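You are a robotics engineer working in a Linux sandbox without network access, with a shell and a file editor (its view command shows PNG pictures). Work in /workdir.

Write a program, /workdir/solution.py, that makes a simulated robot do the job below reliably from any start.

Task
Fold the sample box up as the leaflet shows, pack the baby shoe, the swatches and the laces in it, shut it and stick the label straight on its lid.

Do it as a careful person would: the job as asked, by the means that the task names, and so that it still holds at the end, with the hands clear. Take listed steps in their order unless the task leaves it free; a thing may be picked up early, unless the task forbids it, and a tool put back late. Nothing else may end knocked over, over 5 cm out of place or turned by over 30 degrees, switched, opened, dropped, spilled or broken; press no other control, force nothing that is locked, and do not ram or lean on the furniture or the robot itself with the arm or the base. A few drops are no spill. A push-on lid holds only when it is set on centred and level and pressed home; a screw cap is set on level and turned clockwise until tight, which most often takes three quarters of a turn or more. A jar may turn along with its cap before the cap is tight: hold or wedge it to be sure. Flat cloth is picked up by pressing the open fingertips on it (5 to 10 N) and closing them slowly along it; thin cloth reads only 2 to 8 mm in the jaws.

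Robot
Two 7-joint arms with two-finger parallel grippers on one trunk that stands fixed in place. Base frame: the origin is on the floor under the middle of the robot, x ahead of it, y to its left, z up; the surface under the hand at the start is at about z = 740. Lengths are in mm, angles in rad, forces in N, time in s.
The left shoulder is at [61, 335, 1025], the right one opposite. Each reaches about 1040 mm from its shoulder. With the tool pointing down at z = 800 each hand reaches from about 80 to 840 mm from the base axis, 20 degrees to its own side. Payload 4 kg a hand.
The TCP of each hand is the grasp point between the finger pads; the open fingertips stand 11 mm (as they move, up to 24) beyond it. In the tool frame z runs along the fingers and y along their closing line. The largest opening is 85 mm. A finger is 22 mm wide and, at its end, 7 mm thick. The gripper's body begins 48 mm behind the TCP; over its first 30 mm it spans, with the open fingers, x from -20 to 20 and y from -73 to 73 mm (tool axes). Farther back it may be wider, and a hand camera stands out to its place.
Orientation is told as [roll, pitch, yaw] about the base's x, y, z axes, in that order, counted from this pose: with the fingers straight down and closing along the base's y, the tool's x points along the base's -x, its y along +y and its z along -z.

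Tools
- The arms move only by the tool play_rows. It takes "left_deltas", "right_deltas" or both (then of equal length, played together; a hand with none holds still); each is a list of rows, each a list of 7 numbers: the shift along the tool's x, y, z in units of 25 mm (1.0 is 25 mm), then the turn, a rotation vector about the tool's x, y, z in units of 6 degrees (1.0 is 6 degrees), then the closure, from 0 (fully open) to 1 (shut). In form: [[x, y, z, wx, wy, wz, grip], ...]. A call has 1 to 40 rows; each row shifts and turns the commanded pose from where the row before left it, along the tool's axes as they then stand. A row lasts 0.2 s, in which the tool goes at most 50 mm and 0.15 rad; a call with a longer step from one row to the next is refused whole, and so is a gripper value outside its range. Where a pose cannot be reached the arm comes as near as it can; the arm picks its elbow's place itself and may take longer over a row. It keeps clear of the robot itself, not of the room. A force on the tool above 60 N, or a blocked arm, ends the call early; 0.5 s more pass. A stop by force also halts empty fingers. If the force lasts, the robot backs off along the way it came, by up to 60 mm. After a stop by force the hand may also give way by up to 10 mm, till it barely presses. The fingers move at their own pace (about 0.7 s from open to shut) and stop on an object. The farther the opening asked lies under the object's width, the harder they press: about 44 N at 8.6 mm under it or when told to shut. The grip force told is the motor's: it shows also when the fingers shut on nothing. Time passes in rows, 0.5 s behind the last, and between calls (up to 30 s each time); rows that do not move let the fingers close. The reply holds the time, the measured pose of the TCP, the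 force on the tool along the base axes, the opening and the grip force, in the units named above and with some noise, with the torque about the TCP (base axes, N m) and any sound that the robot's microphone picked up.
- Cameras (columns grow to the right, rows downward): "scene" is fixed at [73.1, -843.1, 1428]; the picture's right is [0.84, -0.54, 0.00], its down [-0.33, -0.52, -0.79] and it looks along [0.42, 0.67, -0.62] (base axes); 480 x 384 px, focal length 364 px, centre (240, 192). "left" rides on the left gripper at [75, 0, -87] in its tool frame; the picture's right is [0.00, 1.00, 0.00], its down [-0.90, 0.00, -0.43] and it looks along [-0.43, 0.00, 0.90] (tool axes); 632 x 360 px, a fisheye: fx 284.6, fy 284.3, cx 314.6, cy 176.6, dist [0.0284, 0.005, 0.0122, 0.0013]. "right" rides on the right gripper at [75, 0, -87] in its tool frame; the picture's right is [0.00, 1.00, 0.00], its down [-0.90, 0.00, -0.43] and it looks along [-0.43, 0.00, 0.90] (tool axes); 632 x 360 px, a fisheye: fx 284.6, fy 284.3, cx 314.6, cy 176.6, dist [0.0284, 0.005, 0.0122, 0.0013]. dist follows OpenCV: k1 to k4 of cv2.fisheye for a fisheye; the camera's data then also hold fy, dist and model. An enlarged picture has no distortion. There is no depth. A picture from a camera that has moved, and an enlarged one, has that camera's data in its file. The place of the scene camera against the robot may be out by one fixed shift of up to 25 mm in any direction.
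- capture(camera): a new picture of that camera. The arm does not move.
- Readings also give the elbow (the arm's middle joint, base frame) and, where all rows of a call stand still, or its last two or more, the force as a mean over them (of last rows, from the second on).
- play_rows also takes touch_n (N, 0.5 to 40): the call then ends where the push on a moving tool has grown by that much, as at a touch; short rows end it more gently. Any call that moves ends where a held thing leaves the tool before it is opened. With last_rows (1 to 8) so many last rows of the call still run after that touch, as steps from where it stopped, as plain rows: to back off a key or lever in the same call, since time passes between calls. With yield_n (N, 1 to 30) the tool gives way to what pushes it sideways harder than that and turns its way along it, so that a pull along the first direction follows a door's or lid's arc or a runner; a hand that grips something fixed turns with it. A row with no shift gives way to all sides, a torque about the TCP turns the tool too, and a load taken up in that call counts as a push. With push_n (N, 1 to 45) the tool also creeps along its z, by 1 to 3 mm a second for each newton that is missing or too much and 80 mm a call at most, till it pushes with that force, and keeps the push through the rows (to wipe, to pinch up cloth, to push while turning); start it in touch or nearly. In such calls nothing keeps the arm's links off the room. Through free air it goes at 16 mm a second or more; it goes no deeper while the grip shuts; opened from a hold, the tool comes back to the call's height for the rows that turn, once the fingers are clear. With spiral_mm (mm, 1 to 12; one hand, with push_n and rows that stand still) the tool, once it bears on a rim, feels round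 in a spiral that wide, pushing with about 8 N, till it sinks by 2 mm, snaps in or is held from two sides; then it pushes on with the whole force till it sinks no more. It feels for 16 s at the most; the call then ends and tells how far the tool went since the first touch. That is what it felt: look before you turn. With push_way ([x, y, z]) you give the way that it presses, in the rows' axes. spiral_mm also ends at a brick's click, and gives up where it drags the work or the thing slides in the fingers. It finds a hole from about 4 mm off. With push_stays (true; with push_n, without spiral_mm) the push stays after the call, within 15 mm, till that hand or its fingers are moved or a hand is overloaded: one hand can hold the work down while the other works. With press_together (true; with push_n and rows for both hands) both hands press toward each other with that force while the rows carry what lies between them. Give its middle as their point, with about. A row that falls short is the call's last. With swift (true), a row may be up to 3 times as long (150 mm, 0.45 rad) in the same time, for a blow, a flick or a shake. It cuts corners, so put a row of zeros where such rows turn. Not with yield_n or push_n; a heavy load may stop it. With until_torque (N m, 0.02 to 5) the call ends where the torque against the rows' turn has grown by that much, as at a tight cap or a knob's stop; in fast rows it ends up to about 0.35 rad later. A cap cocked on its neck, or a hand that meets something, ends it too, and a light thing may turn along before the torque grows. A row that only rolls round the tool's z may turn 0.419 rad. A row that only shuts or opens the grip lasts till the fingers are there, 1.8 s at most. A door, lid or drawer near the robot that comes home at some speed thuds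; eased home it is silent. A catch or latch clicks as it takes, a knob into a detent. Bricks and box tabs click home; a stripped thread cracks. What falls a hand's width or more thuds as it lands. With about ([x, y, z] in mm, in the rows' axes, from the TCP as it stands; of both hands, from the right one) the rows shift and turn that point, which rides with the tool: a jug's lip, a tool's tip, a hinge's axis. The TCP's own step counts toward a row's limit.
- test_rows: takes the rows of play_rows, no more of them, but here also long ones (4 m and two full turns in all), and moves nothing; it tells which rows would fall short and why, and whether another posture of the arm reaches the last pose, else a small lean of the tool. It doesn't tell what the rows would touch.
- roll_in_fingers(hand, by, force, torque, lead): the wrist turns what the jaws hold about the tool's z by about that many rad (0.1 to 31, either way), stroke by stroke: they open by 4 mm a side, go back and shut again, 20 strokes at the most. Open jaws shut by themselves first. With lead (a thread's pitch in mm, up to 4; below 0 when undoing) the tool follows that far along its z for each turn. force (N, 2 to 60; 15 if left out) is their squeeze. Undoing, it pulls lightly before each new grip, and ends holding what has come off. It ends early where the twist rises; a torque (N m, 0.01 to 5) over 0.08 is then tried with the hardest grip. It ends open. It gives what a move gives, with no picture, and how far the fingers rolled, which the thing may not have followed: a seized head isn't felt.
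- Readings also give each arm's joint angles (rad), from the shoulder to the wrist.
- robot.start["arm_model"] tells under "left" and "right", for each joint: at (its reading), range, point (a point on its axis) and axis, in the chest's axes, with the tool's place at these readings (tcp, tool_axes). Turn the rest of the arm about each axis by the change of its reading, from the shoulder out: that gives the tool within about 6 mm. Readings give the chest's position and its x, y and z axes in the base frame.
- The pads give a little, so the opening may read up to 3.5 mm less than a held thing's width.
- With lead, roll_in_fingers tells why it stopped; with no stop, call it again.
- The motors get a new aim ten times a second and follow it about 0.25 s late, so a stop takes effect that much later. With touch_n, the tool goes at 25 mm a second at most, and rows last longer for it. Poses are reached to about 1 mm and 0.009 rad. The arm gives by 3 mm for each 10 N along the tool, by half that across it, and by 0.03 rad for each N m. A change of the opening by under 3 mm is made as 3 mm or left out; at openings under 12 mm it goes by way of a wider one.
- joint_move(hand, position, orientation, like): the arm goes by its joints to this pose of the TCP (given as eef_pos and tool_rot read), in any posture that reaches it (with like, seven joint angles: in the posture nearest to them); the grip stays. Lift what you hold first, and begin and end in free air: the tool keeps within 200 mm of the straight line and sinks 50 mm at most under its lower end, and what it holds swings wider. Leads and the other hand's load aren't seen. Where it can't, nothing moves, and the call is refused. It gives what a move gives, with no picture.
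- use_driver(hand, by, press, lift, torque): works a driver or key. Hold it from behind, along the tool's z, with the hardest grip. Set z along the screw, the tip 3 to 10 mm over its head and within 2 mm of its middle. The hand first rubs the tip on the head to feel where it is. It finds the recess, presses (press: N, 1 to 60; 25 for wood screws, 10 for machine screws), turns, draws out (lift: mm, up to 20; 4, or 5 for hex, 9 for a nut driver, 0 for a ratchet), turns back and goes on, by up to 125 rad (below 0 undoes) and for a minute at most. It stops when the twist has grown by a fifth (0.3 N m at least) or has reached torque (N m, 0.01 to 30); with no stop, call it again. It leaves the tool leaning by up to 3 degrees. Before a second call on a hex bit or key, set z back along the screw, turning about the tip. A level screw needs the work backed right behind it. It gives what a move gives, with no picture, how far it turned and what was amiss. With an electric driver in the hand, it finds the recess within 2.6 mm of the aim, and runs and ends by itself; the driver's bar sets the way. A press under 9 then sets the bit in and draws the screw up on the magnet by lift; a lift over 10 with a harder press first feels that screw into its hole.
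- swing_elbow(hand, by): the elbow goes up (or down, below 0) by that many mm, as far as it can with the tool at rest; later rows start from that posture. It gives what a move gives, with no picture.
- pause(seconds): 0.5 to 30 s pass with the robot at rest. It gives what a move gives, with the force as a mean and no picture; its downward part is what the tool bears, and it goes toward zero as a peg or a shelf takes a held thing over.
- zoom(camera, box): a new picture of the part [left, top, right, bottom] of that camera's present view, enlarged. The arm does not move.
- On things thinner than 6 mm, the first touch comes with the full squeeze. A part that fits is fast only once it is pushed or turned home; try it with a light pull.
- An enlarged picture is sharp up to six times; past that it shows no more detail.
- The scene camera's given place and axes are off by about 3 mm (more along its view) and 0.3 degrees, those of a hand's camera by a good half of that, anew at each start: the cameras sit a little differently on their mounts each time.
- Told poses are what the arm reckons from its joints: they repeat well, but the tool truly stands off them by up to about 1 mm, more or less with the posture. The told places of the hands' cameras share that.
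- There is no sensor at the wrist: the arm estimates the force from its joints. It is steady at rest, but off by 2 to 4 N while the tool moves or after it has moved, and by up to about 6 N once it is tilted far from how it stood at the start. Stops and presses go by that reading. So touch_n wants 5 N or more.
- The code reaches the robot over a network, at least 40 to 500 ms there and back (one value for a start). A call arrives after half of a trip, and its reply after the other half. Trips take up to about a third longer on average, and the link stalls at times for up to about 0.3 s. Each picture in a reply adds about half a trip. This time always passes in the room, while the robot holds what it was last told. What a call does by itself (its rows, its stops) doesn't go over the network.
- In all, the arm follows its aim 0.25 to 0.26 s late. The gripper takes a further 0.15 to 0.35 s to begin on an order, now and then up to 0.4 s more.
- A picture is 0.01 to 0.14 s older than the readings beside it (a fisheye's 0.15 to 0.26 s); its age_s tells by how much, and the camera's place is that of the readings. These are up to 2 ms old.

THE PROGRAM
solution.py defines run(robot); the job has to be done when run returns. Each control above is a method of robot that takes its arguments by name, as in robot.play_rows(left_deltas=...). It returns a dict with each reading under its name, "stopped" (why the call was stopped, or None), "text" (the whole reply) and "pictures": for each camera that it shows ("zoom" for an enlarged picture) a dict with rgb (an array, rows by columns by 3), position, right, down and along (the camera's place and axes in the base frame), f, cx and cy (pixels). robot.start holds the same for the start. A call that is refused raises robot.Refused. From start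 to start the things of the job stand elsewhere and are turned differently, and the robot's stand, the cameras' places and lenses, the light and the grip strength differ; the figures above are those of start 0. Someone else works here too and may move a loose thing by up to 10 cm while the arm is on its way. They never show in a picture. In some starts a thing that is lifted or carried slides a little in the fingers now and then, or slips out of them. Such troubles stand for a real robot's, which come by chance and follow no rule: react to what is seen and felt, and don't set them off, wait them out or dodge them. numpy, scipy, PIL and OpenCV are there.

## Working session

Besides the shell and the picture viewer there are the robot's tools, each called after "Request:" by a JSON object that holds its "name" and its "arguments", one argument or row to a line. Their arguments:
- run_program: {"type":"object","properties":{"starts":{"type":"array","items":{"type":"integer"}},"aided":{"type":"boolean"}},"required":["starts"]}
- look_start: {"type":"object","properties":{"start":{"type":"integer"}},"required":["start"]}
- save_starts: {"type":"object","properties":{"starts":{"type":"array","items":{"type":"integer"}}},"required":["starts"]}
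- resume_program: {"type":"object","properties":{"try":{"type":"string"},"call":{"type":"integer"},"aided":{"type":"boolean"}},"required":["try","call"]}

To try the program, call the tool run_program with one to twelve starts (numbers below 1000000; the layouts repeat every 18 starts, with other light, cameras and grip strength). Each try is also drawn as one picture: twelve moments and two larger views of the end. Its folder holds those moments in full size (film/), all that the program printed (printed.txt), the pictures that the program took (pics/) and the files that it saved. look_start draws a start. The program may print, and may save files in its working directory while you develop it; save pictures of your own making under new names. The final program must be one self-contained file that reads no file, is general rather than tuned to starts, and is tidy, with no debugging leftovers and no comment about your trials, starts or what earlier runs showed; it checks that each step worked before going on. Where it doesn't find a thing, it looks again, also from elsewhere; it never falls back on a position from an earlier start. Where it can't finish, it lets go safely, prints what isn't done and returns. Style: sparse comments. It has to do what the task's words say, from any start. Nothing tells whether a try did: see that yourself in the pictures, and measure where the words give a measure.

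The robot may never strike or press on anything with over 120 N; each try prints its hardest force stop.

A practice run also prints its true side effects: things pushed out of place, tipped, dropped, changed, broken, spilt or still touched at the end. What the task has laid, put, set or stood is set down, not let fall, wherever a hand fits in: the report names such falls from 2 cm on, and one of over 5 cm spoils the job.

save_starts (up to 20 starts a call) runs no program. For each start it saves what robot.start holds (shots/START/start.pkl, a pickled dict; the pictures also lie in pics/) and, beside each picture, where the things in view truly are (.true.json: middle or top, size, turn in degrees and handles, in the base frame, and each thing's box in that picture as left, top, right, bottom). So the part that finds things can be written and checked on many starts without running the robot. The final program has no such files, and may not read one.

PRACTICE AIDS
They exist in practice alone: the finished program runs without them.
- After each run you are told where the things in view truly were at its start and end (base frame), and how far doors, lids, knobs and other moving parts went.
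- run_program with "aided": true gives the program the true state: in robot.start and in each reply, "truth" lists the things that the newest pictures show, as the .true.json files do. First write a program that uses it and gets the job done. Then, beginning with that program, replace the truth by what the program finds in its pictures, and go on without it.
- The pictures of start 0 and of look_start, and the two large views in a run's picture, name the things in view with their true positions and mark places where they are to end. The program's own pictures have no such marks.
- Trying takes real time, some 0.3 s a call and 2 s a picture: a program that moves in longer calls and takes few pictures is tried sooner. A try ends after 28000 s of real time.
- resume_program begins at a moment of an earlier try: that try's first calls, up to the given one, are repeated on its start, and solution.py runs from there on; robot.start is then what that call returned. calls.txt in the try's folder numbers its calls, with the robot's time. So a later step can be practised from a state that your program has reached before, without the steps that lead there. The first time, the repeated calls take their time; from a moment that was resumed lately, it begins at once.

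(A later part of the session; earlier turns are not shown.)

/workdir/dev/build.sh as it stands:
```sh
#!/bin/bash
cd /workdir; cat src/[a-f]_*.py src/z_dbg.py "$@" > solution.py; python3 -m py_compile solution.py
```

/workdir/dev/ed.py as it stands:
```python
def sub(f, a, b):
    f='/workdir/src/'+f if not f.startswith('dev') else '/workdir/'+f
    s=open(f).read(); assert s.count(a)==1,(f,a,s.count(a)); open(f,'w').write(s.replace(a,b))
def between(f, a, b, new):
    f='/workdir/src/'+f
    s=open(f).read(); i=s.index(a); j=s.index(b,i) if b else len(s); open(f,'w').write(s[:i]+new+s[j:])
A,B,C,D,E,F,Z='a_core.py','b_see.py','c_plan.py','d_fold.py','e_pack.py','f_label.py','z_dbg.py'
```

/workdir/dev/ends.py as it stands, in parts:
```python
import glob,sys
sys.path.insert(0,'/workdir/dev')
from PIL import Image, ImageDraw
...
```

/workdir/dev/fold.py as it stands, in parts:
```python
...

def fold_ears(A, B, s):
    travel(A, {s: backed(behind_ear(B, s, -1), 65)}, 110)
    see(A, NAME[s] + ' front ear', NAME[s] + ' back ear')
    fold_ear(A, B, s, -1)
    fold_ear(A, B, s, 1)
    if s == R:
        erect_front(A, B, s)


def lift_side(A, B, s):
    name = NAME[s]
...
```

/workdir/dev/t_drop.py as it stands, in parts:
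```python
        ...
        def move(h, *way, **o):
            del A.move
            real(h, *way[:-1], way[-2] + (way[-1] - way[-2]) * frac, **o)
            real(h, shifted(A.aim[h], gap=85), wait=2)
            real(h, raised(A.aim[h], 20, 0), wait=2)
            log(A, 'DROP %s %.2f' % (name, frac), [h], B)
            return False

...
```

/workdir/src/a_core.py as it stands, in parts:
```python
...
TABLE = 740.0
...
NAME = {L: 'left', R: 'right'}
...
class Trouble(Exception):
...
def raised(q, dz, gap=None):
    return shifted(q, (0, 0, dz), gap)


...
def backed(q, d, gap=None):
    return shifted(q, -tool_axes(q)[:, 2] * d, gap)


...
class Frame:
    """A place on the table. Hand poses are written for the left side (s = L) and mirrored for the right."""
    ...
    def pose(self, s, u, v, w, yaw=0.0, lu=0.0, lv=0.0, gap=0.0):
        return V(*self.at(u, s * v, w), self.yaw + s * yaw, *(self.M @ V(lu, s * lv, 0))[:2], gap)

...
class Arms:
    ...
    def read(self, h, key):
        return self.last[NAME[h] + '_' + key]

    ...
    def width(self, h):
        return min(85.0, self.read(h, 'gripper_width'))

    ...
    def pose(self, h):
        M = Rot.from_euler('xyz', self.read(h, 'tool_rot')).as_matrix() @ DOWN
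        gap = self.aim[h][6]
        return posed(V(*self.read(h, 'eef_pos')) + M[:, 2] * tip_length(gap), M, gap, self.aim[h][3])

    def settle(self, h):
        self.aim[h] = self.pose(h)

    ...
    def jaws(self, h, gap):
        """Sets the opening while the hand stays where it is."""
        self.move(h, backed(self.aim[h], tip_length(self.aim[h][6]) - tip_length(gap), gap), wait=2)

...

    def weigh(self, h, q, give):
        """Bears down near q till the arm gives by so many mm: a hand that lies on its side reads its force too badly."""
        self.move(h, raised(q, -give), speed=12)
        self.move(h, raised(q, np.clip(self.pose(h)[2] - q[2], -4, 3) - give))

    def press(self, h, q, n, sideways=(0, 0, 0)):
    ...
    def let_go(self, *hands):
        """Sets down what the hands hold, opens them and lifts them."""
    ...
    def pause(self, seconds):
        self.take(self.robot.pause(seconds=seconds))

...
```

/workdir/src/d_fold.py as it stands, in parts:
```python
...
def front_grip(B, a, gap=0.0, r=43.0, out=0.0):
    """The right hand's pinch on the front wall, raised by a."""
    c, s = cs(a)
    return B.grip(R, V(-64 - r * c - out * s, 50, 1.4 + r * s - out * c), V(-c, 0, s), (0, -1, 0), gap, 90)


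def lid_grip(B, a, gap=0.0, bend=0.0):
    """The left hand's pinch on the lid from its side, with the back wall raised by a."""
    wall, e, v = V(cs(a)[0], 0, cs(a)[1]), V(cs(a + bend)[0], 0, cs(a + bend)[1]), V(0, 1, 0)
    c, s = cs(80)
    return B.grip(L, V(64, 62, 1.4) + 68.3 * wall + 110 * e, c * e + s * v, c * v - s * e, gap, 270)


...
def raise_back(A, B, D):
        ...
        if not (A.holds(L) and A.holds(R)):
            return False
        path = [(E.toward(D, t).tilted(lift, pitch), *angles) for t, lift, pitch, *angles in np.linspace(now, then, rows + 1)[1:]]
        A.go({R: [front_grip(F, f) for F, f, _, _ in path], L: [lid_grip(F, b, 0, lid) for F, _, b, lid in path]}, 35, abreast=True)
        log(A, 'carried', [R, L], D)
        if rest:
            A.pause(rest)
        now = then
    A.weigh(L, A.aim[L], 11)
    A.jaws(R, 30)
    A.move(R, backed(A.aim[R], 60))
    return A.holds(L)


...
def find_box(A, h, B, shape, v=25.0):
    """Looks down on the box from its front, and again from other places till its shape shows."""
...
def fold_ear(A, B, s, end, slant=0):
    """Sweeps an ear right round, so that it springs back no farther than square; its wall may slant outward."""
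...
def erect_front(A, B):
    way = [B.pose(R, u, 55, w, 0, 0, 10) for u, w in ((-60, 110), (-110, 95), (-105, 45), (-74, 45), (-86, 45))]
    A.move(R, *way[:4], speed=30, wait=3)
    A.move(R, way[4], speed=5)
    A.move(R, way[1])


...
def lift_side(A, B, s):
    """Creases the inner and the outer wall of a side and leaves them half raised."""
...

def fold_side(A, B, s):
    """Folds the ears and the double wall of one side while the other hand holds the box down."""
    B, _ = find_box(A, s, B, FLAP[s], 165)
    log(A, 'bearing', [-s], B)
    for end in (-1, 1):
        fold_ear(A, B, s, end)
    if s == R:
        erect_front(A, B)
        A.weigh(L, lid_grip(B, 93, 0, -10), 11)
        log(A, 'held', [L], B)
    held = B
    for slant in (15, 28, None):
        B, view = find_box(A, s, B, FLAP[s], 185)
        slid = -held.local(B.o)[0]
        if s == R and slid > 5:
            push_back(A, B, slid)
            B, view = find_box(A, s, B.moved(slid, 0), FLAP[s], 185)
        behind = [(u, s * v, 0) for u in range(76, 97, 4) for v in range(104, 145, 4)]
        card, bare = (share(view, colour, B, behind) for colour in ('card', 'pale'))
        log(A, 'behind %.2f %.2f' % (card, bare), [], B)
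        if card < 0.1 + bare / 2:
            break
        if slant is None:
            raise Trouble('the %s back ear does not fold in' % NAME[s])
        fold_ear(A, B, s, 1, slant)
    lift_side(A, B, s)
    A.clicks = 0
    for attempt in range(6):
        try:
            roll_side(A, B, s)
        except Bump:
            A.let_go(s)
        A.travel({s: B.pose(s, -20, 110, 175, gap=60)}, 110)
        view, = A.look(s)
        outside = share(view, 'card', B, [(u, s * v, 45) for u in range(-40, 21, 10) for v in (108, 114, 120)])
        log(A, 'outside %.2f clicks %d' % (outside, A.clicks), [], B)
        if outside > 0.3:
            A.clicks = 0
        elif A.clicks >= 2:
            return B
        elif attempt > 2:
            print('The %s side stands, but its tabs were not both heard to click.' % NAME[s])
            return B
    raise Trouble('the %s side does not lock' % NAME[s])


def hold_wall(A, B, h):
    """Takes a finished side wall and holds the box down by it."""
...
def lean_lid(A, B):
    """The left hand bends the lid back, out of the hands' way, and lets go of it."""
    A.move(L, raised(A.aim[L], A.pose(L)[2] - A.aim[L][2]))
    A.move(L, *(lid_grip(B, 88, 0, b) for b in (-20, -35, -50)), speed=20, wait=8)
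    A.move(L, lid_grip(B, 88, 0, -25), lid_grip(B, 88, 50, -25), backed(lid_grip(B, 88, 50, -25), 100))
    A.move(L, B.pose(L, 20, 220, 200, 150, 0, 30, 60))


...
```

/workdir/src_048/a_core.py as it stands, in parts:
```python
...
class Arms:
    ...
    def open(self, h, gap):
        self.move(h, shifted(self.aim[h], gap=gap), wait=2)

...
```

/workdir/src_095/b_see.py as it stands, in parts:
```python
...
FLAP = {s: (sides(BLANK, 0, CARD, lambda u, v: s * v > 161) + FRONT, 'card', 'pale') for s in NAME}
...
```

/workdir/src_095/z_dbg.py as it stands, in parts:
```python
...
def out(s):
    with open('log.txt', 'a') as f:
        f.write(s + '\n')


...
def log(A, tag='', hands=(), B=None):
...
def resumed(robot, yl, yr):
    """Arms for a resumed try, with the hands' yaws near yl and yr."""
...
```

```bash
cd /workdir && cp -r src src_097 && python3 - <<'E'
import sys
sys.path.insert(0,'/workdir/dev')
from ed import *
sub(D,'''def fold_side(A, B, s):
    """Folds the ears and the double wall of one side while the other hand holds the box down."""
    B, _ = find_box(A, s, B, FLAP[s], 165)
    log(A, 'bearing', [-s], B)
    for end in (-1, 1):
        fold_ear(A, B, s, end)
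    if s == R:
        erect_front(A, B)
''','''def fold_ears(A, B, s):
    """Folds in both ears of a side; gives the frame of the box, which may have slid."""
    B, _ = find_box(A, s, B, FLAP[s], 165)
    log(A, 'bearing', [-s], B)
    for end in (-1, 1):
        fold_ear(A, B, s, end)
    if s == R:
        B, _ = find_box(A, s, B, FLAP[s], 185)
        erect_front(A, B)
''')
sub(D,'''        if card < 0.1 + bare / 2:
            break
        if slant is None:
            raise Trouble('the %s back ear does not fold in' % NAME[s])
        fold_ear(A, B, s, 1, slant)
    lift_side(A, B, s)
''','''        if card < 0.1 + bare / 2:
            return B
        if slant is None:
            raise Trouble('the %s back ear does not fold in' % NAME[s])
        fold_ear(A, B, s, 1, slant)


def fold_side(A, B, s):
    """Folds the ears and the double wall of one side while the other hand holds the box down."""
    for _ in range(3):
        with suppress(Bump):
            B = fold_ears(A, B, s)
            break
        A.let_go(s)
    else:
        raise Trouble('something is in the way of the %s ears' % NAME[s])
    lift_side(A, B, s)
''')
E
cat > dev/t_585.py <<'E'


def run(robot):
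    A = resumed(robot, 270, 90)
    A.aim[L][6] = 0
    A.settle(L)
    A.aim[L][2] = TABLE + 156.6
    D = Frame(440, 30, 0)
    A.pause(0.5)
    log(A, 'start', [R, L], D)
    try:
        B = fold_side(A, D, R)
        hold_wall(A, B, R)
        lean_lid(A, B)
        B = fold_side(A, B, L)
    except Trouble as e:
        out('TROUBLE %s' % e)
    log(A, 'end', [R, L], D)
E
dev/build.sh dev/t_585.py; diff src_097/d_fold.py src/d_fold.py
```

```text
268,269c268,269
< def fold_side(A, B, s):
<     """Folds the ears and the double wall of one side while the other hand holds the box down."""
---
> def fold_ears(A, B, s):
>     """Folds in both ears of a side; gives the frame of the box, which may have slid."""
274a275
>         B, _ = find_box(A, s, B, FLAP[s], 185)
289c290
<             break
---
>             return B
292a294,304
> 
> 
> def fold_side(A, B, s):
>     """Folds the ears and the double wall of one side while the other hand holds the box down."""
>     for _ in range(3):
>         with suppress(Bump):
>             B = fold_ears(A, B, s)
>             break
>         A.let_go(s)
>     else:
>         raise Trouble('something is in the way of the %s ears' % NAME[s])
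```

Request:
{"name": "resume_program", "arguments": {
  "try": "100_start585",
  "call": 46,
  "aided": true
}}

```text
start 585: the program ran to its end; ended at 353 s after 109 calls; force stops 0; side effects: sample box right side is still touched; sample box right inner is still touched; picture: runs/104_start585/film.png
truly, at the start (base frame, mm): sample box middle [373.0, 96.0, 741.0], turned -96.0 degrees; baby shoe middle [266.0, -158.0, 762.0], turned 166.0 degrees; sample box inside top [377.0, 95.0, 743.0], turned -96.0 degrees; swatches middle [583.0, -207.0, 748.0], turned -103.0 degrees; laces middle [297.0, 326.0, 749.0], turned 101.0 degrees; label middle [454.0, 423.0, 815.0], turned -95.0 degrees; label feeder middle [491.0, 420.0, 777.0], turned -95.0 degrees; sample box right back ear middle [458.0, -32.0, 741.0], turned to 0.0 degrees (shut 90.0, open 0.0); sample box right inner wall middle [353.0, -105.0, 741.0], turned to 0.0 degrees (shut 90.0, open 0.0); sample box right wall top middle [357.0, -68.0, 741.0], turned to 0.0 degrees (shut 90.0, open 0.0); sample box right outer wall middle [361.0, -31.0, 741.0], turned to 0.0 degrees (shut 90.0, open 0.0); sample box right lid wing middle [557.0, -31.0, 741.0], turned to 0.0 degrees (shut 90.0, open 0.0); sample box left inner wall middle [393.0, 296.0, 741.0], turned to 0.0 degrees (shut 90.0, open 0.0); sample box left wall top middle [390.0, 260.0, 741.0], turned to 0.0 degrees (shut 90.0, open 0.0); sample box left outer wall middle [386.0, 223.0, 741.0], turned to 0.0 degrees (shut 90.0, open 0.0); sample box back wall middle [471.0, 86.0, 741.0], turned to 0.0 degrees (shut 90.0, open 0.0)
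truly, at the end (base frame, mm): sample box middle [402.0, 42.0, 742.0], turned -92.0 degrees; baby shoe middle [310.0, -234.0, 762.0], turned 175.0 degrees; sample box inside top [406.0, 42.0, 744.0], turned -92.0 degrees; swatches middle [583.0, -207.0, 748.0], turned -103.0 degrees; laces middle [297.0, 326.0, 749.0], turned 101.0 degrees; label middle [454.0, 423.0, 815.0], turned -95.0 degrees; sample box right wall top middle [399.0, -49.0, 810.0], turned to 75.9 degrees (shut 90.0, open 0.0); sample box right inner wall middle [400.0, -45.0, 778.0], turned to 104.3 degrees (shut 90.0, open 0.0); sample box right outer wall middle [399.0, -52.0, 776.0], turned to 89.8 degrees (shut 90.0, open 0.0); sample box right front ear middle [364.0, -47.0, 775.0], turned to 89.6 degrees (shut 90.0, open 0.0); sample box right back ear middle [435.0, -50.0, 775.0], turned to 89.6 degrees (shut 90.0, open 0.0); sample box front wall middle [338.0, 44.0, 776.0], turned to 88.9 degrees (shut 90.0, open 0.0); sample box back wall middle [467.0, 39.0, 776.0], turned to 88.7 degrees (shut 90.0, open 0.0); sample box right lid wing middle [492.0, -69.0, 866.0], turned to -8.7 degrees (shut 90.0, open 0.0); sample box left lid wing middle [496.0, 145.0, 869.0], turned to -1.3 degrees (shut 90.0, open 0.0); sample box left wall top middle [405.0, 131.0, 811.0], turned to 86.5 degrees (shut 90.0, open 0.0)
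truly, parts that move: sample box right back ear turns from 90 (shut) to 0 (open) degrees: 0 at the start, -0.7 to 90 on the way, 89.6 at the end; sample box right inner wall turns from 90 (shut) to 0 (open) degrees: 0 at the start, 0 to 122.9 on the way, 104.3 at the end; sample box right wall top turns from 90 (shut) to 0 (open) degrees: 0 at the start, 0 to 80.8 on the way, 75.9 at the end; sample box right outer wall turns from 90 (shut) to 0 (open) degrees: 0 at the start, -0.1 to 90.4 on the way, 89.8 at the end; sample box right lid wing turns from 90 (shut) to 0 (open) degrees: 0 at the start, -9.8 to 0 on the way, -8.7 at the end; sample box left inner wall turns from 90 (shut) to 0 (open) degrees: 0 at the start, 0 to 134.6 on the way, 92.9 at the end; sample box left wall top turns from 90 (shut) to 0 (open) degrees: 0 at the start, -0.4 to 89.4 on the way, 86.5 at the end; sample box left outer wall turns from 90 (shut) to 0 (open) degrees: 0 at the start, -0.1 to 90.4 on the way, 89.6 at the end
```

```bash
cd /workdir && cut -c1-260 runs/104_start585/log.txt
```

```text
start t119 r[-64.1 -49.4 105.1] d[0 -0 0] f[1 -1 -1] e-27 j52,29,12|-8,47,53 w29.9 l[108.2 61.9 163.0] d[0 0 -6] f[-1 6 16] e29 j-13,61,-6|-70,85,-52 w6.4 box-2,-1,0/0 F83 B100 Lid-41
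   spot shape 0.6 0.81 (438.0,29.3,-0.8) T(438,29,0)
box t128 box-0,-0,1/0
bearing t128 l[108.8 63.9 162.6] d[1 0 -6] f[-2 5 15] e28 j-13,61,-6|-70,85,-52 w6.4 box-0,-0,1/0
ear t135 r[-46.6 -46.2 15.0] d[-0 -0 -1] f[-1 0 0] e-199 j60,55,56|-80,73,-139 box-0,-0,1/0 F77 RFe170
ear t144 r[40.9 -63.6 13.8] d[6 17 0] f[-17 -28 8] e-203 j63,55,59|-101,58,-121 box-4,45,-10/1 B92 Lid-29 RFe94 RBe87 LW8 RW-10
   spot shape 1.3 0.68 (393.1,39.6,2.0) T(409,38,-2)
   spot shape 0.7 0.81 (406.5,38.5,-1.8) T(409,38,-2)
box t153 box2,-0,-0/0 B63 Lid4 LW2
held t164 l[73.7 58.4 170.9] d[0 4 -7] f[-1 0 18] e35 j-17,55,-7|-69,80,-26 w3.3 box-6,0,-0/0 F83 B86 Lid-1 RBe47 LW0
   spot shape 0.6 0.82 (401.0,38.9,-2.2) T(401,39,-2)
box t169 box-0,0,0/0
pushed back t176 r[-69.4 -0.5 7.9] d[3 1 0] f[-8 -2 4] e-296 j95,85,98|-92,97,-163 l[80.2 61.1 169.9] d[-1 1 -6] f[-1 2 18] e36 j-17,55,-7|-69,79,-26 w3.3 box7,-1,2/2 F92 B90 Lid-4 LW-2
   spot shape 0.6 0.79 (405.6,40.1,-1.7) T(406,40,-1)
box t183 box0,-0,1/0
behind 0.00 0.90 t183 box0,-0,1/0
push -3.2 t188 r[-1.7 -237.4 0.2] d[1 5 -1] f[-2 -11 4] e-300 j70,77,91|-77,83,-129 l[75.8 60.5 169.5] d[-1 -0 -6] f[-1 5 17] e36 j-17,55,-7|-69,80,-26 w3.3 box0,2,-0/0
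peeled t192 r[-1.1 -173.7 62.9] d[-0 1 -1] f[-1 -3 6] e-292 j78,72,97|-70,88,-143 box2,5,-0/0 RT10 RI78
hem t196 r[-0.2 -184.9 41.4] d[0 -2 -0] f[-1 2 0] e-280 j55,64,82|-83,93,-111 w3.3 box1,2,-0/0 Lid-6 RT6 RI55
let go t202 r[0.8 -157.1 142.5] d[-1 -1 -1] f[0 -0 0] e-282 j78,59,101|-64,92,-143 w40.0 box-12,2,1/0 Lid7 RBe64 RO30 RT3 RI38
astride t207 r[28.4 -92.9 84.5] d[-0 -1 -1] f[-2 -1 -1] e-234 j47,57,63|-99,94,-107 w62.0 box-13,2,-0/0 B76 RBe86 RO76 RT7 RI57
 !! t211 stopped in row 13 (right hand): the held thing left the tool; the commanded pose is now the measured one
level t212 r[28.0 -81.2 51.7] d[0 -1 -2] f[-3 2 5] e-264 j87,58,80|-89,58,-143 w33.2 box-14,1,-0/0 RBe90 RO90 RT11 RI123
down t214 r[28.4 -81.3 50.0] d[-0 -6 -11] f[-5 7 23] e-274 j95,64,83|-78,53,-158 w25.5 box-13,1,-0/0 B78 Lid5 RFe91 RT26 RI119
 !! t221 stopped in row 3 (right hand): the held thing left the tool; the commanded pose is now the measured one
pressed t226 r[28.3 -93.5 7.6] d[-0 -3 -18] f[-6 5 41] e-270 j92,67,78|-86,51,-152 w12.1 box-11,-2,1/0 B83 Lid-2 RT72 RI108
loose t228 r[28.0 -92.1 10.0] d[-0 -5 -20] f[0 2 1] e-266 j91,66,78|-85,52,-152 w14.7 box-12,-1,1/0 RT67 RI111
 !! t238 heard: click, click
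pressed t238 r[26.9 -91.3 7.1] d[1 -4 -17] f[-10 5 40] e-270 j92,67,77|-85,50,-153 w11.2 box-10,-0,1/0 RT80 RI100
loose t241 r[27.4 -92.0 8.4] d[1 -3 -19] f[-1 1 2] e-268 j92,66,77|-84,50,-153 w15.6 box-10,-0,1/1
outside 0.00 clicks 2 t249 box-10,-0,-0/7 B87 Lid3 RT76 RI103
wall held t258 r[-11.5 -88.7 36.0] d[1 -1 -7] f[-4 -3 18] e-246 j83,60,76|-65,69,-163 w9.7 l[74.4 60.3 167.0] d[1 -0 -3] f[-5 3 9] e35 j-17,56,-7|-68,80,-27 w3.3 box-8,2,1/0 F88 Lid-4
   spot shape 0.7 0.82 (406.3,42.4,-1.6) T(403,44,-2)
box t277 box-3,2,-0/1 Lid-21
bearing t277 r[-8.5 -89.2 35.4] d[-2 -3 -7] f[2 2 14] e-245 j83,60,76|-65,68,-163 w9.7 box-3,2,-0/1
ear t285 l[-47.2 47.1 13.5] d[1 -1 1] f[-1 1 -0] e181 j-16,52,-47|22,24,142 box-3,1,-0/0 LFe169
ear t293 l[43.9 47.1 13.1] d[3 -1 1] f[-3 2 -1] e99 j-1,42,-26|24,-6,141 box-2,-0,-1/0 LFe94 LBe172
   spot shape 0.6 0.79 (406.6,39.4,-2.2) T(404,42,-2)
box t299 box-3,3,0/0
behind 0.03 0.89 t299 box-3,3,0/0
push -2.1 t304 l[-1.0 238.5 -0.2] d[0 -7 -1] f[0 11 1] e139 j-18,43,-39|53,33,122 r[-8.6 -90.1 34.8] d[-2 1 -6] f[2 -2 14] e-248 j83,61,77|-65,69,-163 w9.7 box-4,-0,0/0
peeled t308 l[-1.4 172.9 66.1] d[0 -0 -4] f[-0 1 8] e146 j-15,37,-48|41,44,123 box-4,-1,0/0 LBe96 LT5 LI84
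hem t312 l[-0.3 186.2 41.7] d[0 1 -1] f[-2 -1 -1] e215 j-45,53,-59|36,31,149 w3.3 box-4,0,0/0 LO3 LI57
let go t318 l[-0.1 157.0 142.0] d[0 1 -0] f[-2 2 -1] e150 j-28,31,-60|26,50,137 w40.0 box-4,1,0/0 LT0 LI36
astride t323 l[27.2 92.9 84.0] d[1 1 -0] f[-0 2 -0] e265 j-49,68,-69|41,19,145 w62.0 box-4,1,0/0 LO80 LT5 LI57
level t326 l[27.5 82.6 50.9] d[1 -0 -1] f[0 2 0] e39 j16,29,-11|37,2,117 w32.3 box-4,1,0/0 LBe93 LO87 LT9 LI123
down t329 l[27.8 86.7 43.9] d[0 1 -5] f[-0 1 6] e-32 j47,30,13|38,7,108 w18.5 box-4,1,0/0 LFe90 LBe90 LO90 LT25 LI135
 !! t336 stopped in row 3 (left hand): the held thing left the tool; the commanded pose is now the measured one
 !! t339 heard: click, click
pressed t342 l[29.2 94.0 6.2] d[-1 3 -20] f[-9 1 41] e-60 j50,37,21|39,-4,106 w12.1 box-4,3,0/0 LT89 LI91
loose t344 l[28.5 94.1 7.3] d[-1 3 -21] f[-0 2 -0] e-55 j49,37,19|40,-3,106 w15.2 box-4,2,0/0
outside 0.05 clicks 2 t353 box-5,2,0/0 LT86
end t353 r[-45.5 -78.5 34.3] d[-2 -1 -6] f[-1 2 12] e-247 j83,61,76|-65,69,-163 w9.7 l[-47.9 120.7 175.5] d[0 0 0] f[1 -0 -2] e49 j9,19,-24|10,54,143 w60.1 box-38,12,-2/0
```

```bash
cd /workdir && cat > dev/t_585b.py <<'E'


def run(robot):
    A = resumed(robot, 270, 90)
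    D = Frame(440, 30, 0)
    A.aim[L] = lid_grip(D, 88, 0, -20)
    A.aim[R] = front_grip(D, 90)
    A.pause(0.5)
    log(A, 'start', [R, L], D)
    out('ff %s' % A.read(L, 'finger_force'))
    q = A.aim[L]
    for give in (4, 8, 11, 15, 11, 7, 0, 7):
        A.move(L, raised(q, -give), speed=12)
        log(A, 'give %d' % give, [L], D)
        out('ff %s torque %s' % (A.read(L, 'finger_force'), A.read(L, 'ft_torque')))
    A.jaws(R, 30)
    A.move(R, backed(A.aim[R], 60))
    log(A, 'end', [R, L], D)
E
dev/build.sh dev/t_585b.py; grep -h "^bearing t[0-9]* l\|^held" runs/09[4-6]_start*/log.txt | cut -c1-170
```

```text
held t118 l[73.9 63.3 175.8] d[-0 -1 -5] f[2 5 19] e51 j-13,56,-11|-77,75,-30 w3.2 box-11,-4,0/0 F84 B84 RBe96
held t129 l[74.5 61.0 177.7] d[-1 1 -12] f[6 5 16] e108 j-22,59,-25|-82,59,-30 w3.2 box-2,1,0/0 F84 Lid-10 RBe96
held t125 l[74.9 61.5 179.1] d[-1 0 -8] f[2 -2 15] e28 j-14,56,-5|-71,82,-31 w3.1 box-2,2,1/0 F84 B92 Lid-10 RBe96
held t116 l[73.5 62.1 180.0] d[0 -0 -12] f[3 -2 18] e92 j-19,68,-25|-48,85,-53 w3.2 box-2,-1,-0/0 F84 Lid-9 RBe96
held t134 l[75.2 62.9 179.1] d[-1 -1 -13] f[0 4 16] e50 j-5,59,-11|-77,75,-38 w3.2 box-3,0,0/0 F84 B92 Lid-10 RBe96
held t127 l[73.9 60.3 173.5] d[-0 2 -13] f[0 1 16] e81 j-18,59,-19|-69,71,-35 w3.6 box-12,2,-2/0 B87 Lid-6 RBe1 LW2
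held t122 l[74.2 62.1 177.6] d[-0 -0 -12] f[0 5 16] e114 j-10,58,-26|-90,58,-21 w3.2 box-3,0,-1/0 F84 B92 Lid-10 RBe96
held t129 l[74.7 60.5 179.1] d[-1 1 -8] f[-0 2 19] e104 j-22,59,-24|-70,65,-33 w3.2 box-1,1,0/0 F84 B92 Lid-9 RBe96
held t127 l[74.3 62.2 176.3] d[-1 -0 -12] f[-1 3 17] e25 j-10,58,-4|-75,82,-35 w3.0 box-2,0,-0/0 F84 B92 Lid-9 RBe96
held t150 l[74.6 62.3 178.0] d[-1 -0 -12] f[3 1 18] e116 j-26,61,-28|-61,67,-40 w3.2 box-2,1,-0/0 F85 B92 Lid-10 RBe96
held t116 l[72.9 61.4 175.8] d[1 1 -11] f[-0 5 18] e133 j-22,59,-30|-80,55,-24 w3.1 box-5,-5,-0/0 F85 B91 Lid-8 RBe95
held t116 l[75.0 64.3 178.7] d[-1 -2 -10] f[2 6 17] e83 j-18,58,-18|-72,70,-34 w3.1 box-3,-1,-1/0 F84 B92 Lid-10 RBe95
held t127 l[74.0 60.9 176.4] d[-0 1 -12] f[1 1 18] e58 j-17,58,-13|-69,77,-35 w3.3 box-4,1,0/0 F85 B90 Lid-8 RBe96
bearing t107 l[106.8 63.1 171.0] d[-0 0 -11] f[-2 2 16] e41 j-15,62,-9|-68,83,-56 w3.3 box-2,1,0/0
held t131 l[74.0 62.6 178.7] d[-0 -1 -11] f[0 2 20] e54 j-18,58,-12|-69,79,-35 w3.3 box-2,1,0/0 F84 B92 Lid-10 RBe96
bearing t97 l[106.7 65.2 171.3] d[-0 0 -11] f[2 5 20] e24 j-21,60,-4|-68,87,-52 w3.6 box-0,2,1/0
held t123 l[74.9 64.2 179.6] d[-1 -2 -11] f[2 9 27] e35 j-24,56,-6|-69,82,-31 w3.1 box-1,2,1/0 F84 Lid-10 RBe96
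bearing t104 l[109.1 64.8 170.4] d[-1 -0 -11] f[-2 1 7] e38 j1,62,-8|-81,75,-56 w3.2 box-0,1,0/0
held t131 l[74.6 62.8 177.8] d[-1 -1 -11] f[1 2 8] e44 j0,58,-9|-86,72,-34 w3.2 box-1,0,-1/0 F84 B92 Lid-10 RBe96
bearing t94 l[104.2 64.4 170.6] d[2 1 -10] f[-2 -2 22] e77 j-27,57,-17|-84,67,-40 w3.6 box-0,1,0/0
held t118 l[73.6 62.4 180.5] d[0 -0 -11] f[0 4 25] e88 j-28,55,-18|-91,65,-16 w3.2 box-3,1,-1/0 F84 B92 Lid-9 RBe96
bearing t96 l[107.7 61.8 168.1] d[-0 1 -11] f[4 -1 14] e24 j-11,69,-6|-61,97,-66 w3.2 box-2,1,0/0
held t121 l[73.9 62.8 175.3] d[-0 -1 -11] f[1 2 16] e32 j-14,64,-7|-61,93,-44 w3.2 box-3,2,0/0 F85 B91 Lid-8 RBe96
bearing t96 l[110.6 63.9 168.5] d[-2 -0 -10] f[2 1 10] e68 j-15,63,-16|-67,76,-56 w3.2 box1,1,0/0
held t121 l[74.1 61.1 175.9] d[-0 1 -11] f[-1 3 12] e81 j-17,59,-19|-69,71,-35 w3.2 box-2,-1,-1/0 F84 B92 Lid-9 RBe96
```

Request:
{"name": "resume_program", "arguments": {
  "try": "100_start585",
  "call": 42,
  "aided": true
}}

```text
start 585: the program ran to its end; ended at 125 s after 13 calls; force stops 0; side effects: sample box lid is still touched; sample box left dust is still touched; picture: runs/105_start585/film.png
truly, at the start (base frame, mm): sample box middle [373.0, 96.0, 741.0], turned -96.0 degrees; baby shoe middle [266.0, -158.0, 762.0], turned 166.0 degrees; sample box inside top [377.0, 95.0, 743.0], turned -96.0 degrees; swatches middle [583.0, -207.0, 748.0], turned -103.0 degrees; laces middle [297.0, 326.0, 749.0], turned 101.0 degrees; label middle [454.0, 423.0, 815.0], turned -95.0 degrees; label feeder middle [491.0, 420.0, 777.0], turned -95.0 degrees; sample box right back ear middle [458.0, -32.0, 741.0], turned to 0.0 degrees (shut 90.0, open 0.0); sample box right inner wall middle [353.0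, -105.0, 741.0], turned to 0.0 degrees (shut 90.0, open 0.0); sample box right wall top middle [357.0, -68.0, 741.0], turned to 0.0 degrees (shut 90.0, open 0.0); sample box right outer wall middle [361.0, -31.0, 741.0], turned to 0.0 degrees (shut 90.0, open 0.0); sample box right lid wing middle [557.0, -31.0, 741.0], turned to 0.0 degrees (shut 90.0, open 0.0); sample box left inner wall middle [393.0, 296.0, 741.0], turned to 0.0 degrees (shut 90.0, open 0.0); sample box left wall top middle [390.0, 260.0, 741.0], turned to 0.0 degrees (shut 90.0, open 0.0); sample box left outer wall middle [386.0, 223.0, 741.0], turned to 0.0 degrees (shut 90.0, open 0.0); sample box back wall middle [471.0, 86.0, 741.0], turned to 0.0 degrees (shut 90.0, open 0.0)
truly, at the end (base frame, mm): sample box middle [440.0, 29.0, 742.0], turned -90.0 degrees; baby shoe middle [266.0, -158.0, 762.0], turned 166.0 degrees; sample box inside top [444.0, 29.0, 743.0], turned -90.0 degrees; swatches middle [583.0, -207.0, 748.0], turned -103.0 degrees; laces middle [297.0, 326.0, 749.0], turned 101.0 degrees; label middle [454.0, 423.0, 815.0], turned -95.0 degrees; sample box left lid wing middle [531.0, 136.0, 868.0], turned to -0.1 degrees (shut 90.0, open 0.0); sample box tuck flap middle [567.0, 28.0, 952.0], turned to -0.0 degrees (shut 90.0, open 0.0); sample box lid middle [531.0, 28.0, 867.0], turned to -21.5 degrees (shut 90.0, open 0.0); sample box front wall middle [372.0, 29.0, 775.0], turned to 83.3 degrees (shut 90.0, open 0.0); sample box right front ear middle [371.0, -90.0, 774.0], turned to -1.1 degrees (shut 90.0, open 0.0); sample box left back ear middle [505.0, 147.0, 774.0], turned to -0.7 degrees (shut 90.0, open 0.0); sample box right outer wall middle [439.0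, -99.0, 742.0], turned to 0.0 degrees (shut 90.0, open 0.0); sample box right lid wing middle [530.0, -79.0, 868.0], turned to 0.0 degrees (shut 90.0, open 0.0); sample box back wall middle [505.0, 29.0, 776.0], turned to 88.1 degrees (shut 90.0, open 0.0); sample box right back ear middle [505.0, -90.0, 774.0], turned to -0.7 degrees (shut 90.0, open 0.0)
truly, parts that move: sample box right back ear turns from 90 (shut) to 0 (open) degrees: 0 at the start, -0.7 to 0 on the way, -0.7 at the end; sample box right inner wall turns from 90 (shut) to 0 (open) degrees: 0 at the start, 0 to 0 on the way, -0 at the end; sample box right wall top turns from 90 (shut) to 0 (open) degrees: 0 at the start, 0 to 0 on the way, -0 at the end; sample box right outer wall turns from 90 (shut) to 0 (open) degrees: 0 at the start, -1.6 to 0.4 on the way, 0 at the end; sample box right lid wing turns from 90 (shut) to 0 (open) degrees: 0 at the start, 0 to 0 on the way, 0 at the end; sample box left inner wall turns from 90 (shut) to 0 (open) degrees: 0 at the start, 0 to 0 on the way, 0 at the end; sample box left wall top turns from 90 (shut) to 0 (open) degrees: 0 at the start, 0 to 0 on the way, 0 at the end; sample box left outer wall turns from 90 (shut) to 0 (open) degrees: 0 at the start, 0 to 0 on the way, 0 at the end
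```

```bash
cd /workdir && cut -c1-260 runs/105_start585/log.txt
```

```text
start t112 r[-65.0 -49.1 45.0] d[1 -1 -1] f[-2 -1 3] e-28 j52,35,11|-11,38,56 w2.9 l[107.7 62.1 172.1] d[-0 -0 -0] f[-2 4 6] e28 j-13,60,-5|-70,85,-52 w3.3 box-1,-1,0/0 F91 B87 Lid-19
ff 16.3
give 4 t114 l[108.0 62.1 171.8] d[-0 -0 -4] f[-1 4 11] e28 j-13,60,-5|-70,85,-52 w3.3 box-1,-1,0/0
ff 16.1 torque [0.36, 0.14, 0.44]
give 8 t115 l[108.8 62.2 170.4] d[-1 -0 -7] f[-1 5 16] e28 j-13,60,-5|-70,85,-52 w3.5 box-1,-1,0/0 B89 Lid-23
ff 16.6 torque [0.24, 0.35, 0.56]
give 11 t116 l[108.0 62.0 167.9] d[-0 -0 -7] f[-1 6 16] e29 j-13,60,-6|-70,85,-52 w4.8 box-1,-1,0/0 B94 Lid-31
ff 17.4 torque [0.13, 0.47, 0.56]
give 15 t117 l[108.7 62.2 163.8] d[-1 -0 -7] f[-2 5 16] e29 j-13,61,-6|-70,85,-52 w5.9 box-1,-1,0/0 B98 Lid-39
ff 19.8 torque [-0.08, 0.52, 0.78]
give 11 t118 l[108.1 62.3 165.6] d[-1 -0 -5] f[-2 6 12] e29 j-13,61,-6|-70,85,-52 w5.5 box-1,-1,0/0 B96 Lid-36
ff 18.4 torque [-0.15, 0.46, 0.52]
give 7 t119 l[107.8 62.1 169.8] d[-0 -0 -5] f[-2 4 12] e29 j-13,60,-6|-70,85,-52 w4.0 box-1,-1,0/0 B91 Lid-26
ff 16.2 torque [0.04, 0.41, 0.39]
give 0 t120 l[108.0 61.7 171.4] d[-0 0 0] f[-3 2 3] e28 j-13,60,-6|-70,85,-52 w3.3 box-1,-1,0/0 B87 Lid-20
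ff 16.0 torque [-0.07, 0.03, 0.43]
give 7 t121 l[109.3 61.6 170.8] d[-2 0 -6] f[-1 1 14] e28 j-13,60,-6|-70,85,-52 w3.3 box0,-1,0/0
ff 16.2 torque [0.27, 0.29, 0.34]
end t125 r[-64.0 -49.9 105.4] d[0 -0 0] f[0 -1 -1] e-25 j52,29,12|-8,47,53 w29.9 l[109.2 61.6 170.5] d[-2 0 -6] f[-1 1 15] e28 j-13,60,-6|-70,85,-52 w3.3 box0,-1,0/0 F83
```

```bash
cd /workdir && python3 - <<'E'
import sys
sys.path.insert(0,'/workdir/dev')
from ed import *
sub(A,'''    def weigh(self, h, q, give):
        """Bears down near q till the arm gives by so many mm: a hand that lies on its side reads its force too badly."""
        self.move(h, raised(q, -give), speed=12)
        self.move(h, raised(q, np.clip(self.pose(h)[2] - q[2], -4, 3) - give))
''','''    def weigh(self, h, q):
        """Bears down near q by the card in the jaws, more lightly where it pries them open."""
        # The load is judged by the arm's give: a hand that lies on its side reads its force too badly.
        for give in (11, 6, 3):
            self.move(h, raised(q, -give), speed=12)
            self.move(h, raised(q, np.clip(self.pose(h)[2] - q[2], -4, 3) - give))
            log(self, 'weigh %d' % give, [h])
            if self.width(h) < 4.3:
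                return
            self.move(h, q, speed=12)
''')
sub(D,"A.weigh(L, A.aim[L], 11)","A.weigh(L, A.aim[L])")
sub(D,"A.weigh(L, lid_grip(B, 93, 0, -10), 11)","A.weigh(L, lid_grip(B, 93, 0, -10))")
E
grep -n "weigh" src/*.py; cat dev/final.py; cat > dev/t_585b.py <<'E'


def run(robot):
    A = resumed(robot, 270, 90)
    D = Frame(440, 30, 0)
    A.aim[L] = lid_grip(D, 88, 0, -20)
    A.aim[R] = front_grip(D, 90)
    A.weigh(L, A.aim[L])
    A.jaws(R, 30)
    A.move(R, backed(A.aim[R], 60))
    try:
        B = fold_side(A, D, R)
        hold_wall(A, B, R)
        lean_lid(A, B)
    except Trouble as e:
        out('TROUBLE %s' % e)
    log(A, 'end', [R, L], D)
E
dev/build.sh dev/t_585b.py
```

```text
src/a_core.py:346:    def weigh(self, h, q):
src/a_core.py:352:            log(self, 'weigh %d' % give, [h])
src/b_see.py:87:    """Score and frame of the best fit within `reach` of F; a look lists patches (colour, level, polygon, rim, weight)."""
src/b_see.py:195:def blob(colour, w, polygon, rim, weight=1.0):
src/b_see.py:196:    return [(colour, w, polygon, 0, weight), (colour, w, polygon, rim, -weight)]
src/d_fold.py:143:    A.weigh(L, A.aim[L])
src/d_fold.py:277:        A.weigh(L, lid_grip(B, 93, 0, -10))
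src/e_pack.py:204:    A.weigh(-s, top_grip(B, -s, 0, 0), 7)
import re, glob, py_compile
s = ''.join(open(f).read() for f in sorted(glob.glob('/workdir/src/[a-f]_*.py')))
s = ''.join(l for l in s.splitlines(True) if not re.match(r'\s+(log|note|trace)\(', l))
s = s.replace("seen(self.robot.capture(camera=NAME[h]))", "self.robot.capture(camera=NAME[h])")
open('/workdir/solution.py', 'w').write(s)
py_compile.compile('/workdir/solution.py', doraise=True)
print(len(s.splitlines()), 'lines; longest', max(map(len, s.splitlines())))
```

Request:
{"name": "resume_program", "arguments": {
  "try": "100_start585",
  "call": 42,
  "aided": true
}}

```text
start 585: the program ran to its end; ended at 235 s after 63 calls; force stops 0; side effects: sample box right side is still touched; sample box right inner is still touched; picture: runs/106_start585/film.png
truly, at the start (base frame, mm): sample box middle [373.0, 96.0, 741.0], turned -96.0 degrees; baby shoe middle [266.0, -158.0, 762.0], turned 166.0 degrees; sample box inside top [377.0, 95.0, 743.0], turned -96.0 degrees; swatches middle [583.0, -207.0, 748.0], turned -103.0 degrees; laces middle [297.0, 326.0, 749.0], turned 101.0 degrees; label middle [454.0, 423.0, 815.0], turned -95.0 degrees; label feeder middle [491.0, 420.0, 777.0], turned -95.0 degrees; sample box right back ear middle [458.0, -32.0, 741.0], turned to 0.0 degrees (shut 90.0, open 0.0); sample box right inner wall middle [353.0, -105.0, 741.0], turned to 0.0 degrees (shut 90.0, open 0.0); sample box right wall top middle [357.0, -68.0, 741.0], turned to 0.0 degrees (shut 90.0, open 0.0); sample box right outer wall middle [361.0, -31.0, 741.0], turned to 0.0 degrees (shut 90.0, open 0.0); sample box right lid wing middle [557.0, -31.0, 741.0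], turned to 0.0 degrees (shut 90.0, open 0.0); sample box left inner wall middle [393.0, 296.0, 741.0], turned to 0.0 degrees (shut 90.0, open 0.0); sample box left wall top middle [390.0, 260.0, 741.0], turned to 0.0 degrees (shut 90.0, open 0.0); sample box left outer wall middle [386.0, 223.0, 741.0], turned to 0.0 degrees (shut 90.0, open 0.0); sample box back wall middle [471.0, 86.0, 741.0], turned to 0.0 degrees (shut 90.0, open 0.0)
truly, at the end (base frame, mm): sample box middle [439.0, 33.0, 742.0], turned -90.0 degrees; baby shoe middle [310.0, -234.0, 762.0], turned 175.0 degrees; sample box inside top [443.0, 33.0, 744.0], turned -90.0 degrees; swatches middle [583.0, -207.0, 748.0], turned -103.0 degrees; label middle [454.0, 423.0, 815.0], turned -95.0 degrees; sample box right wall top middle [438.0, -58.0, 810.0], turned to 82.8 degrees (shut 90.0, open 0.0); sample box right inner wall middle [438.0, -54.0, 777.0], turned to 97.5 degrees (shut 90.0, open 0.0); sample box right outer wall middle [438.0, -61.0, 776.0], turned to 89.7 degrees (shut 90.0, open 0.0); sample box right front ear middle [402.0, -57.0, 775.0], turned to 89.6 degrees (shut 90.0, open 0.0); sample box right back ear middle [475.0, -58.0, 776.0], turned to 89.6 degrees (shut 90.0, open 0.0); sample box front wall middle [373.0, 33.0, 776.0], turned to 88.0 degrees (shut 90.0, open 0.0); sample box right lid wing middle [533.0, -76.0, 866.0], turned to -1.4 degrees (shut 90.0, open 0.0); sample box back wall middle [504.0, 32.0, 776.0], turned to 87.2 degrees (shut 90.0, open 0.0); sample box lid middle [533.0, 32.0, 866.0], turned to -22.8 degrees (shut 90.0, open 0.0); sample box left lid wing middle [534.0, 139.0, 868.0], turned to -0.5 degrees (shut 90.0, open 0.0); sample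 box left inner wall middle [439.0, 234.0, 743.0], turned to -0.0 degrees (shut 90.0, open 0.0)
truly, parts that move: sample box right back ear turns from 90 (shut) to 0 (open) degrees: 0 at the start, -0.7 to 172 on the way, 89.6 at the end; sample box right inner wall turns from 90 (shut) to 0 (open) degrees: 0 at the start, 0 to 133.7 on the way, 97.5 at the end; sample box right wall top turns from 90 (shut) to 0 (open) degrees: 0 at the start, 0 to 88 on the way, 82.8 at the end; sample box right outer wall turns from 90 (shut) to 0 (open) degrees: 0 at the start, 0 to 90.5 on the way, 89.7 at the end; sample box right lid wing turns from 90 (shut) to 0 (open) degrees: 0 at the start, -1.4 to 0 on the way, -1.4 at the end; sample box left inner wall turns from 90 (shut) to 0 (open) degrees: 0 at the start, 0 to 0 on the way, -0 at the end; sample box left wall top turns from 90 (shut) to 0 (open) degrees: 0 at the start, 0 to 0 on the way, 0 at the end; sample box left outer wall turns from 90 (shut) to 0 (open) degrees: 0 at the start, 0 to 0 on the way, 0 at the end
```

```bash
cd /workdir && cut -c1-260 runs/106_start585/log.txt
```

```text
weigh 11 t113 l[548.5 92.2 904.1] d[-1 -0 -7] f[-1 4 16] e30 j-13,61,-6|-70,85,-52 w5.9 F91 B98 Lid-39
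weigh 6 t117 l[548.6 91.6 910.8] d[-1 0 -6] f[-1 3 13] e28 j-13,60,-6|-70,85,-52 w3.3 B88 Lid-21
   spot shape 0.6 0.81 (439.4,29.4,-0.8) T(439,29,0)
box t125 box-0,-0,1/0
bearing t125 l[108.5 63.6 170.7] d[-1 0 -6] f[-2 3 12] e28 j-13,60,-6|-70,85,-52 w3.3 box-0,-0,1/0
ear t133 r[-46.2 -46.7 13.7] d[-0 0 0] f[1 -0 -0] e151 j-2,51,-40|8,24,146 box-0,-0,-0/0 F78 RFe169
ear t141 r[45.4 -45.9 13.4] d[1 -0 1] f[-4 -1 -0] e85 j10,44,-22|11,-3,143 box-1,-0,1/0 RFe94 RBe172
   spot shape 0.9 0.73 (432.2,30.1,0.7) T(438,29,0)
box t146 box6,-1,-1/0 RBe96
weigh 11 t156 l[507.1 92.0 913.2] d[-2 1 -9] f[1 2 19] e34 j-16,56,-7|-72,80,-28 w3.3 F83 B92 Lid-8
held t156 l[75.6 61.0 173.2] d[-2 1 -9] f[1 1 19] e34 j-16,56,-7|-72,80,-28 w3.3 box4,-2,-1/0
   spot shape 0.6 0.79 (435.3,28.4,0.1) T(436,28,0)
box t160 box1,-0,-0/0
behind 0.00 1.00 t160 box1,-0,-0/0
push -2.8 t165 r[-2.2 -237.8 0.2] d[1 6 -1] f[-1 -11 4] e101 j-1,42,-28|37,32,125 l[71.6 65.0 171.3] d[-2 -1 -7] f[0 5 17] e34 j-16,56,-6|-72,80,-28 w3.3 box-0,2,-0/0
peeled t169 r[-2.6 -173.3 63.1] d[1 0 -1] f[-2 -2 3] e109 j2,37,-35|30,44,125 box-0,4,-0/0 RT11 RI78
hem t173 r[-1.0 -185.3 41.4] d[1 -2 -0] f[-1 3 1] e174 j-29,47,-49|21,23,152 w3.3 box-1,2,-0/0 RO2 RT5 RI56
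let go t179 r[-0.3 -157.6 142.8] d[0 -0 -1] f[-1 -1 -0] e107 j-7,29,-42|17,48,138 w40.0 box-1,-0,1/0 RO35 RT1 RI35
astride t184 r[27.0 -92.7 84.6] d[1 -1 -1] f[-3 -1 1] e237 j-35,62,-61|28,8,148 w61.6 box-1,-0,1/0 RO81 RT5 RI52
level t188 r[27.4 -82.0 52.2] d[1 -1 -2] f[-1 1 2] e25 j29,32,-6|20,8,125 w31.7 box-1,-0,1/0 RFe91 RO88 RT10 RI123
down t190 r[27.6 -85.3 46.0] d[0 -2 -7] f[-3 1 12] e-30 j51,34,11|23,16,115 w19.1 box-1,-0,1/0 RBe92 RO90 RT24 RI134
 !! t195 stopped in row 1 (right hand): the held thing left the tool; the commanded pose is now the measured one
 !! t202 heard: click, click
pressed t203 r[28.5 -91.1 6.5] d[-0 -6 -21] f[-9 0 42] e-37 j51,39,13|26,8,112 w11.7 box-1,-1,1/0 RBe90 RT88 RI92
loose t205 r[28.1 -91.8 7.9] d[-0 -5 -23] f[-1 -0 1] e-33 j50,39,12|26,8,112 w14.7 box-1,-1,1/0 RT86
outside 0.00 clicks 2 t214 box-2,-1,1/0 RT83 RI96
wall held t222 r[-9.4 -90.4 46.1] d[-1 0 -9] f[-5 -6 20] e24 j31,37,-6|6,39,138 w9.7 l[70.6 63.2 169.8] d[-1 1 -5] f[-0 1 9] e34 j-16,56,-7|-72,80,-28 w3.3 box-2,-0,1/0 F88
end t235 r[-10.1 -88.0 45.6] d[-4 -4 -8] f[0 1 15] e24 j31,37,-6|6,38,138 w9.7 l[16.1 218.9 200.3] d[-1 -0 -0] f[-2 1 -1] e30 j-21,22,-12|-28,61,55 w60.1 box-1,3,0/0 B87 Lid-23
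```

```bash
cd /workdir && sed -n 195,215p src/e_pack.py; grep -n "^FLAP\|^FLAT\|^TRAY\|^SHUT" -A3 src/b_see.py; ls runs/106_start585/pics; python3 - <<'E'
from PIL import Image
import glob
fs=sorted(glob.glob('/workdir/runs/106_start585/pics/*_right.png'))
print(fs)
W=Image.new('RGB',(632*2,360*2))
for k,f in enumerate(fs[-4:]):
    W.paste(Image.open(f).convert('RGB'),((k%2)*632,(k//2)*360))
W.save('/workdir/tmp/a.png')
E
```

```text
    for lean in (rest, rest + 22, rest - 22):
        A.move(-s, shifted(top_grip(B, -s, lean, 75), ahead), speed=25)
        if A.shut(-s, top_grip(B, -s, lean, 0)):
            break
        A.jaws(-s, 75)
        A.move(-s, shifted(top_grip(B, -s, lean, 75, 115), ahead))
    else:
        raise Trouble('the lid cannot be got hold of')
    A.move(-s, *(raised(top_grip(B, -s, a, 0), -3) for a in span(lean, 0, 10)), speed=15)
    A.weigh(-s, top_grip(B, -s, 0, 0), 7)
    log(A, 'upright', [-s], B)
    for _ in range(3):
        A.move(s, wing_grip(B, s, 0, 85, -26, 44), wing_grip(B, s, 0, 36, -24, 44), speed=25)
        A.move(s, *(wing_grip(B, s, 0, *p, 44) for p in ((36, 0), (28, 18), (14, 29), (0, 33), (-13, 30), (-23, 23))), speed=12)
        A.move(s, wing_grip(B, s, 0, -22, 12, 22), wing_grip(B, s, 0, -20, 1, 0), speed=6, wait=6)
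        log(A, 'wing flat', [s, -s], B)
        if 4.3 < A.width(s) < 12:
            A.jaws(-s, 30)
            A.move(-s, raised(top_grip(B, -s, 0, 30, -10), 65), speed=25)
            return
        A.move(s, wing_grip(B, s, 0, -20, 22, 44), wait=2)
210:FLAT = (sides(BLANK, 0, CARD), 'card', 'pale')
211:FLAP = {s: (sides(BLANK, 0, CARD, lambda u, v: s * v > 161) + FRONT, 'card', 'pale') for s in NAME}
212:TRAY = (sides(rect(-62, 30, -94.7, 94.7), 0, 70, lambda u, v: abs(v) > 90) + FRONT, 'card', 'pale')
213:SHUT = (sides(rect(-65.4, 65.4, -94.7, 94.7), 0, 70), 'card', 'pale')
214-ON_FEEDER = (sides(rect(-12, 46, -50, 50), 75, 75, lambda u, v: u > 0), 'pale', 'slate')
215-ON_LID = (sides(rect(-46, 46, -50, 50), LID, LID), 'pale', 'card')
216-LAID = (sides(rect(-46, 46, -50, 50), LID + 1, LID + 1, lambda u, v: u > v), 'pale', 'card')
059_left.json
059_left.png
060_right.json
060_right.png
072_right.json
072_right.png
081_right.json
081_right.png
091_right.json
091_right.png
123_right.json
123_right.png
['/workdir/runs/106_start585/pics/060_right.png', '/workdir/runs/106_start585/pics/072_right.png', '/workdir/runs/106_start585/pics/081_right.png', '/workdir/runs/106_start585/pics/091_right.png', '/workdir/runs/106_start585/pics/123_right.png']
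```

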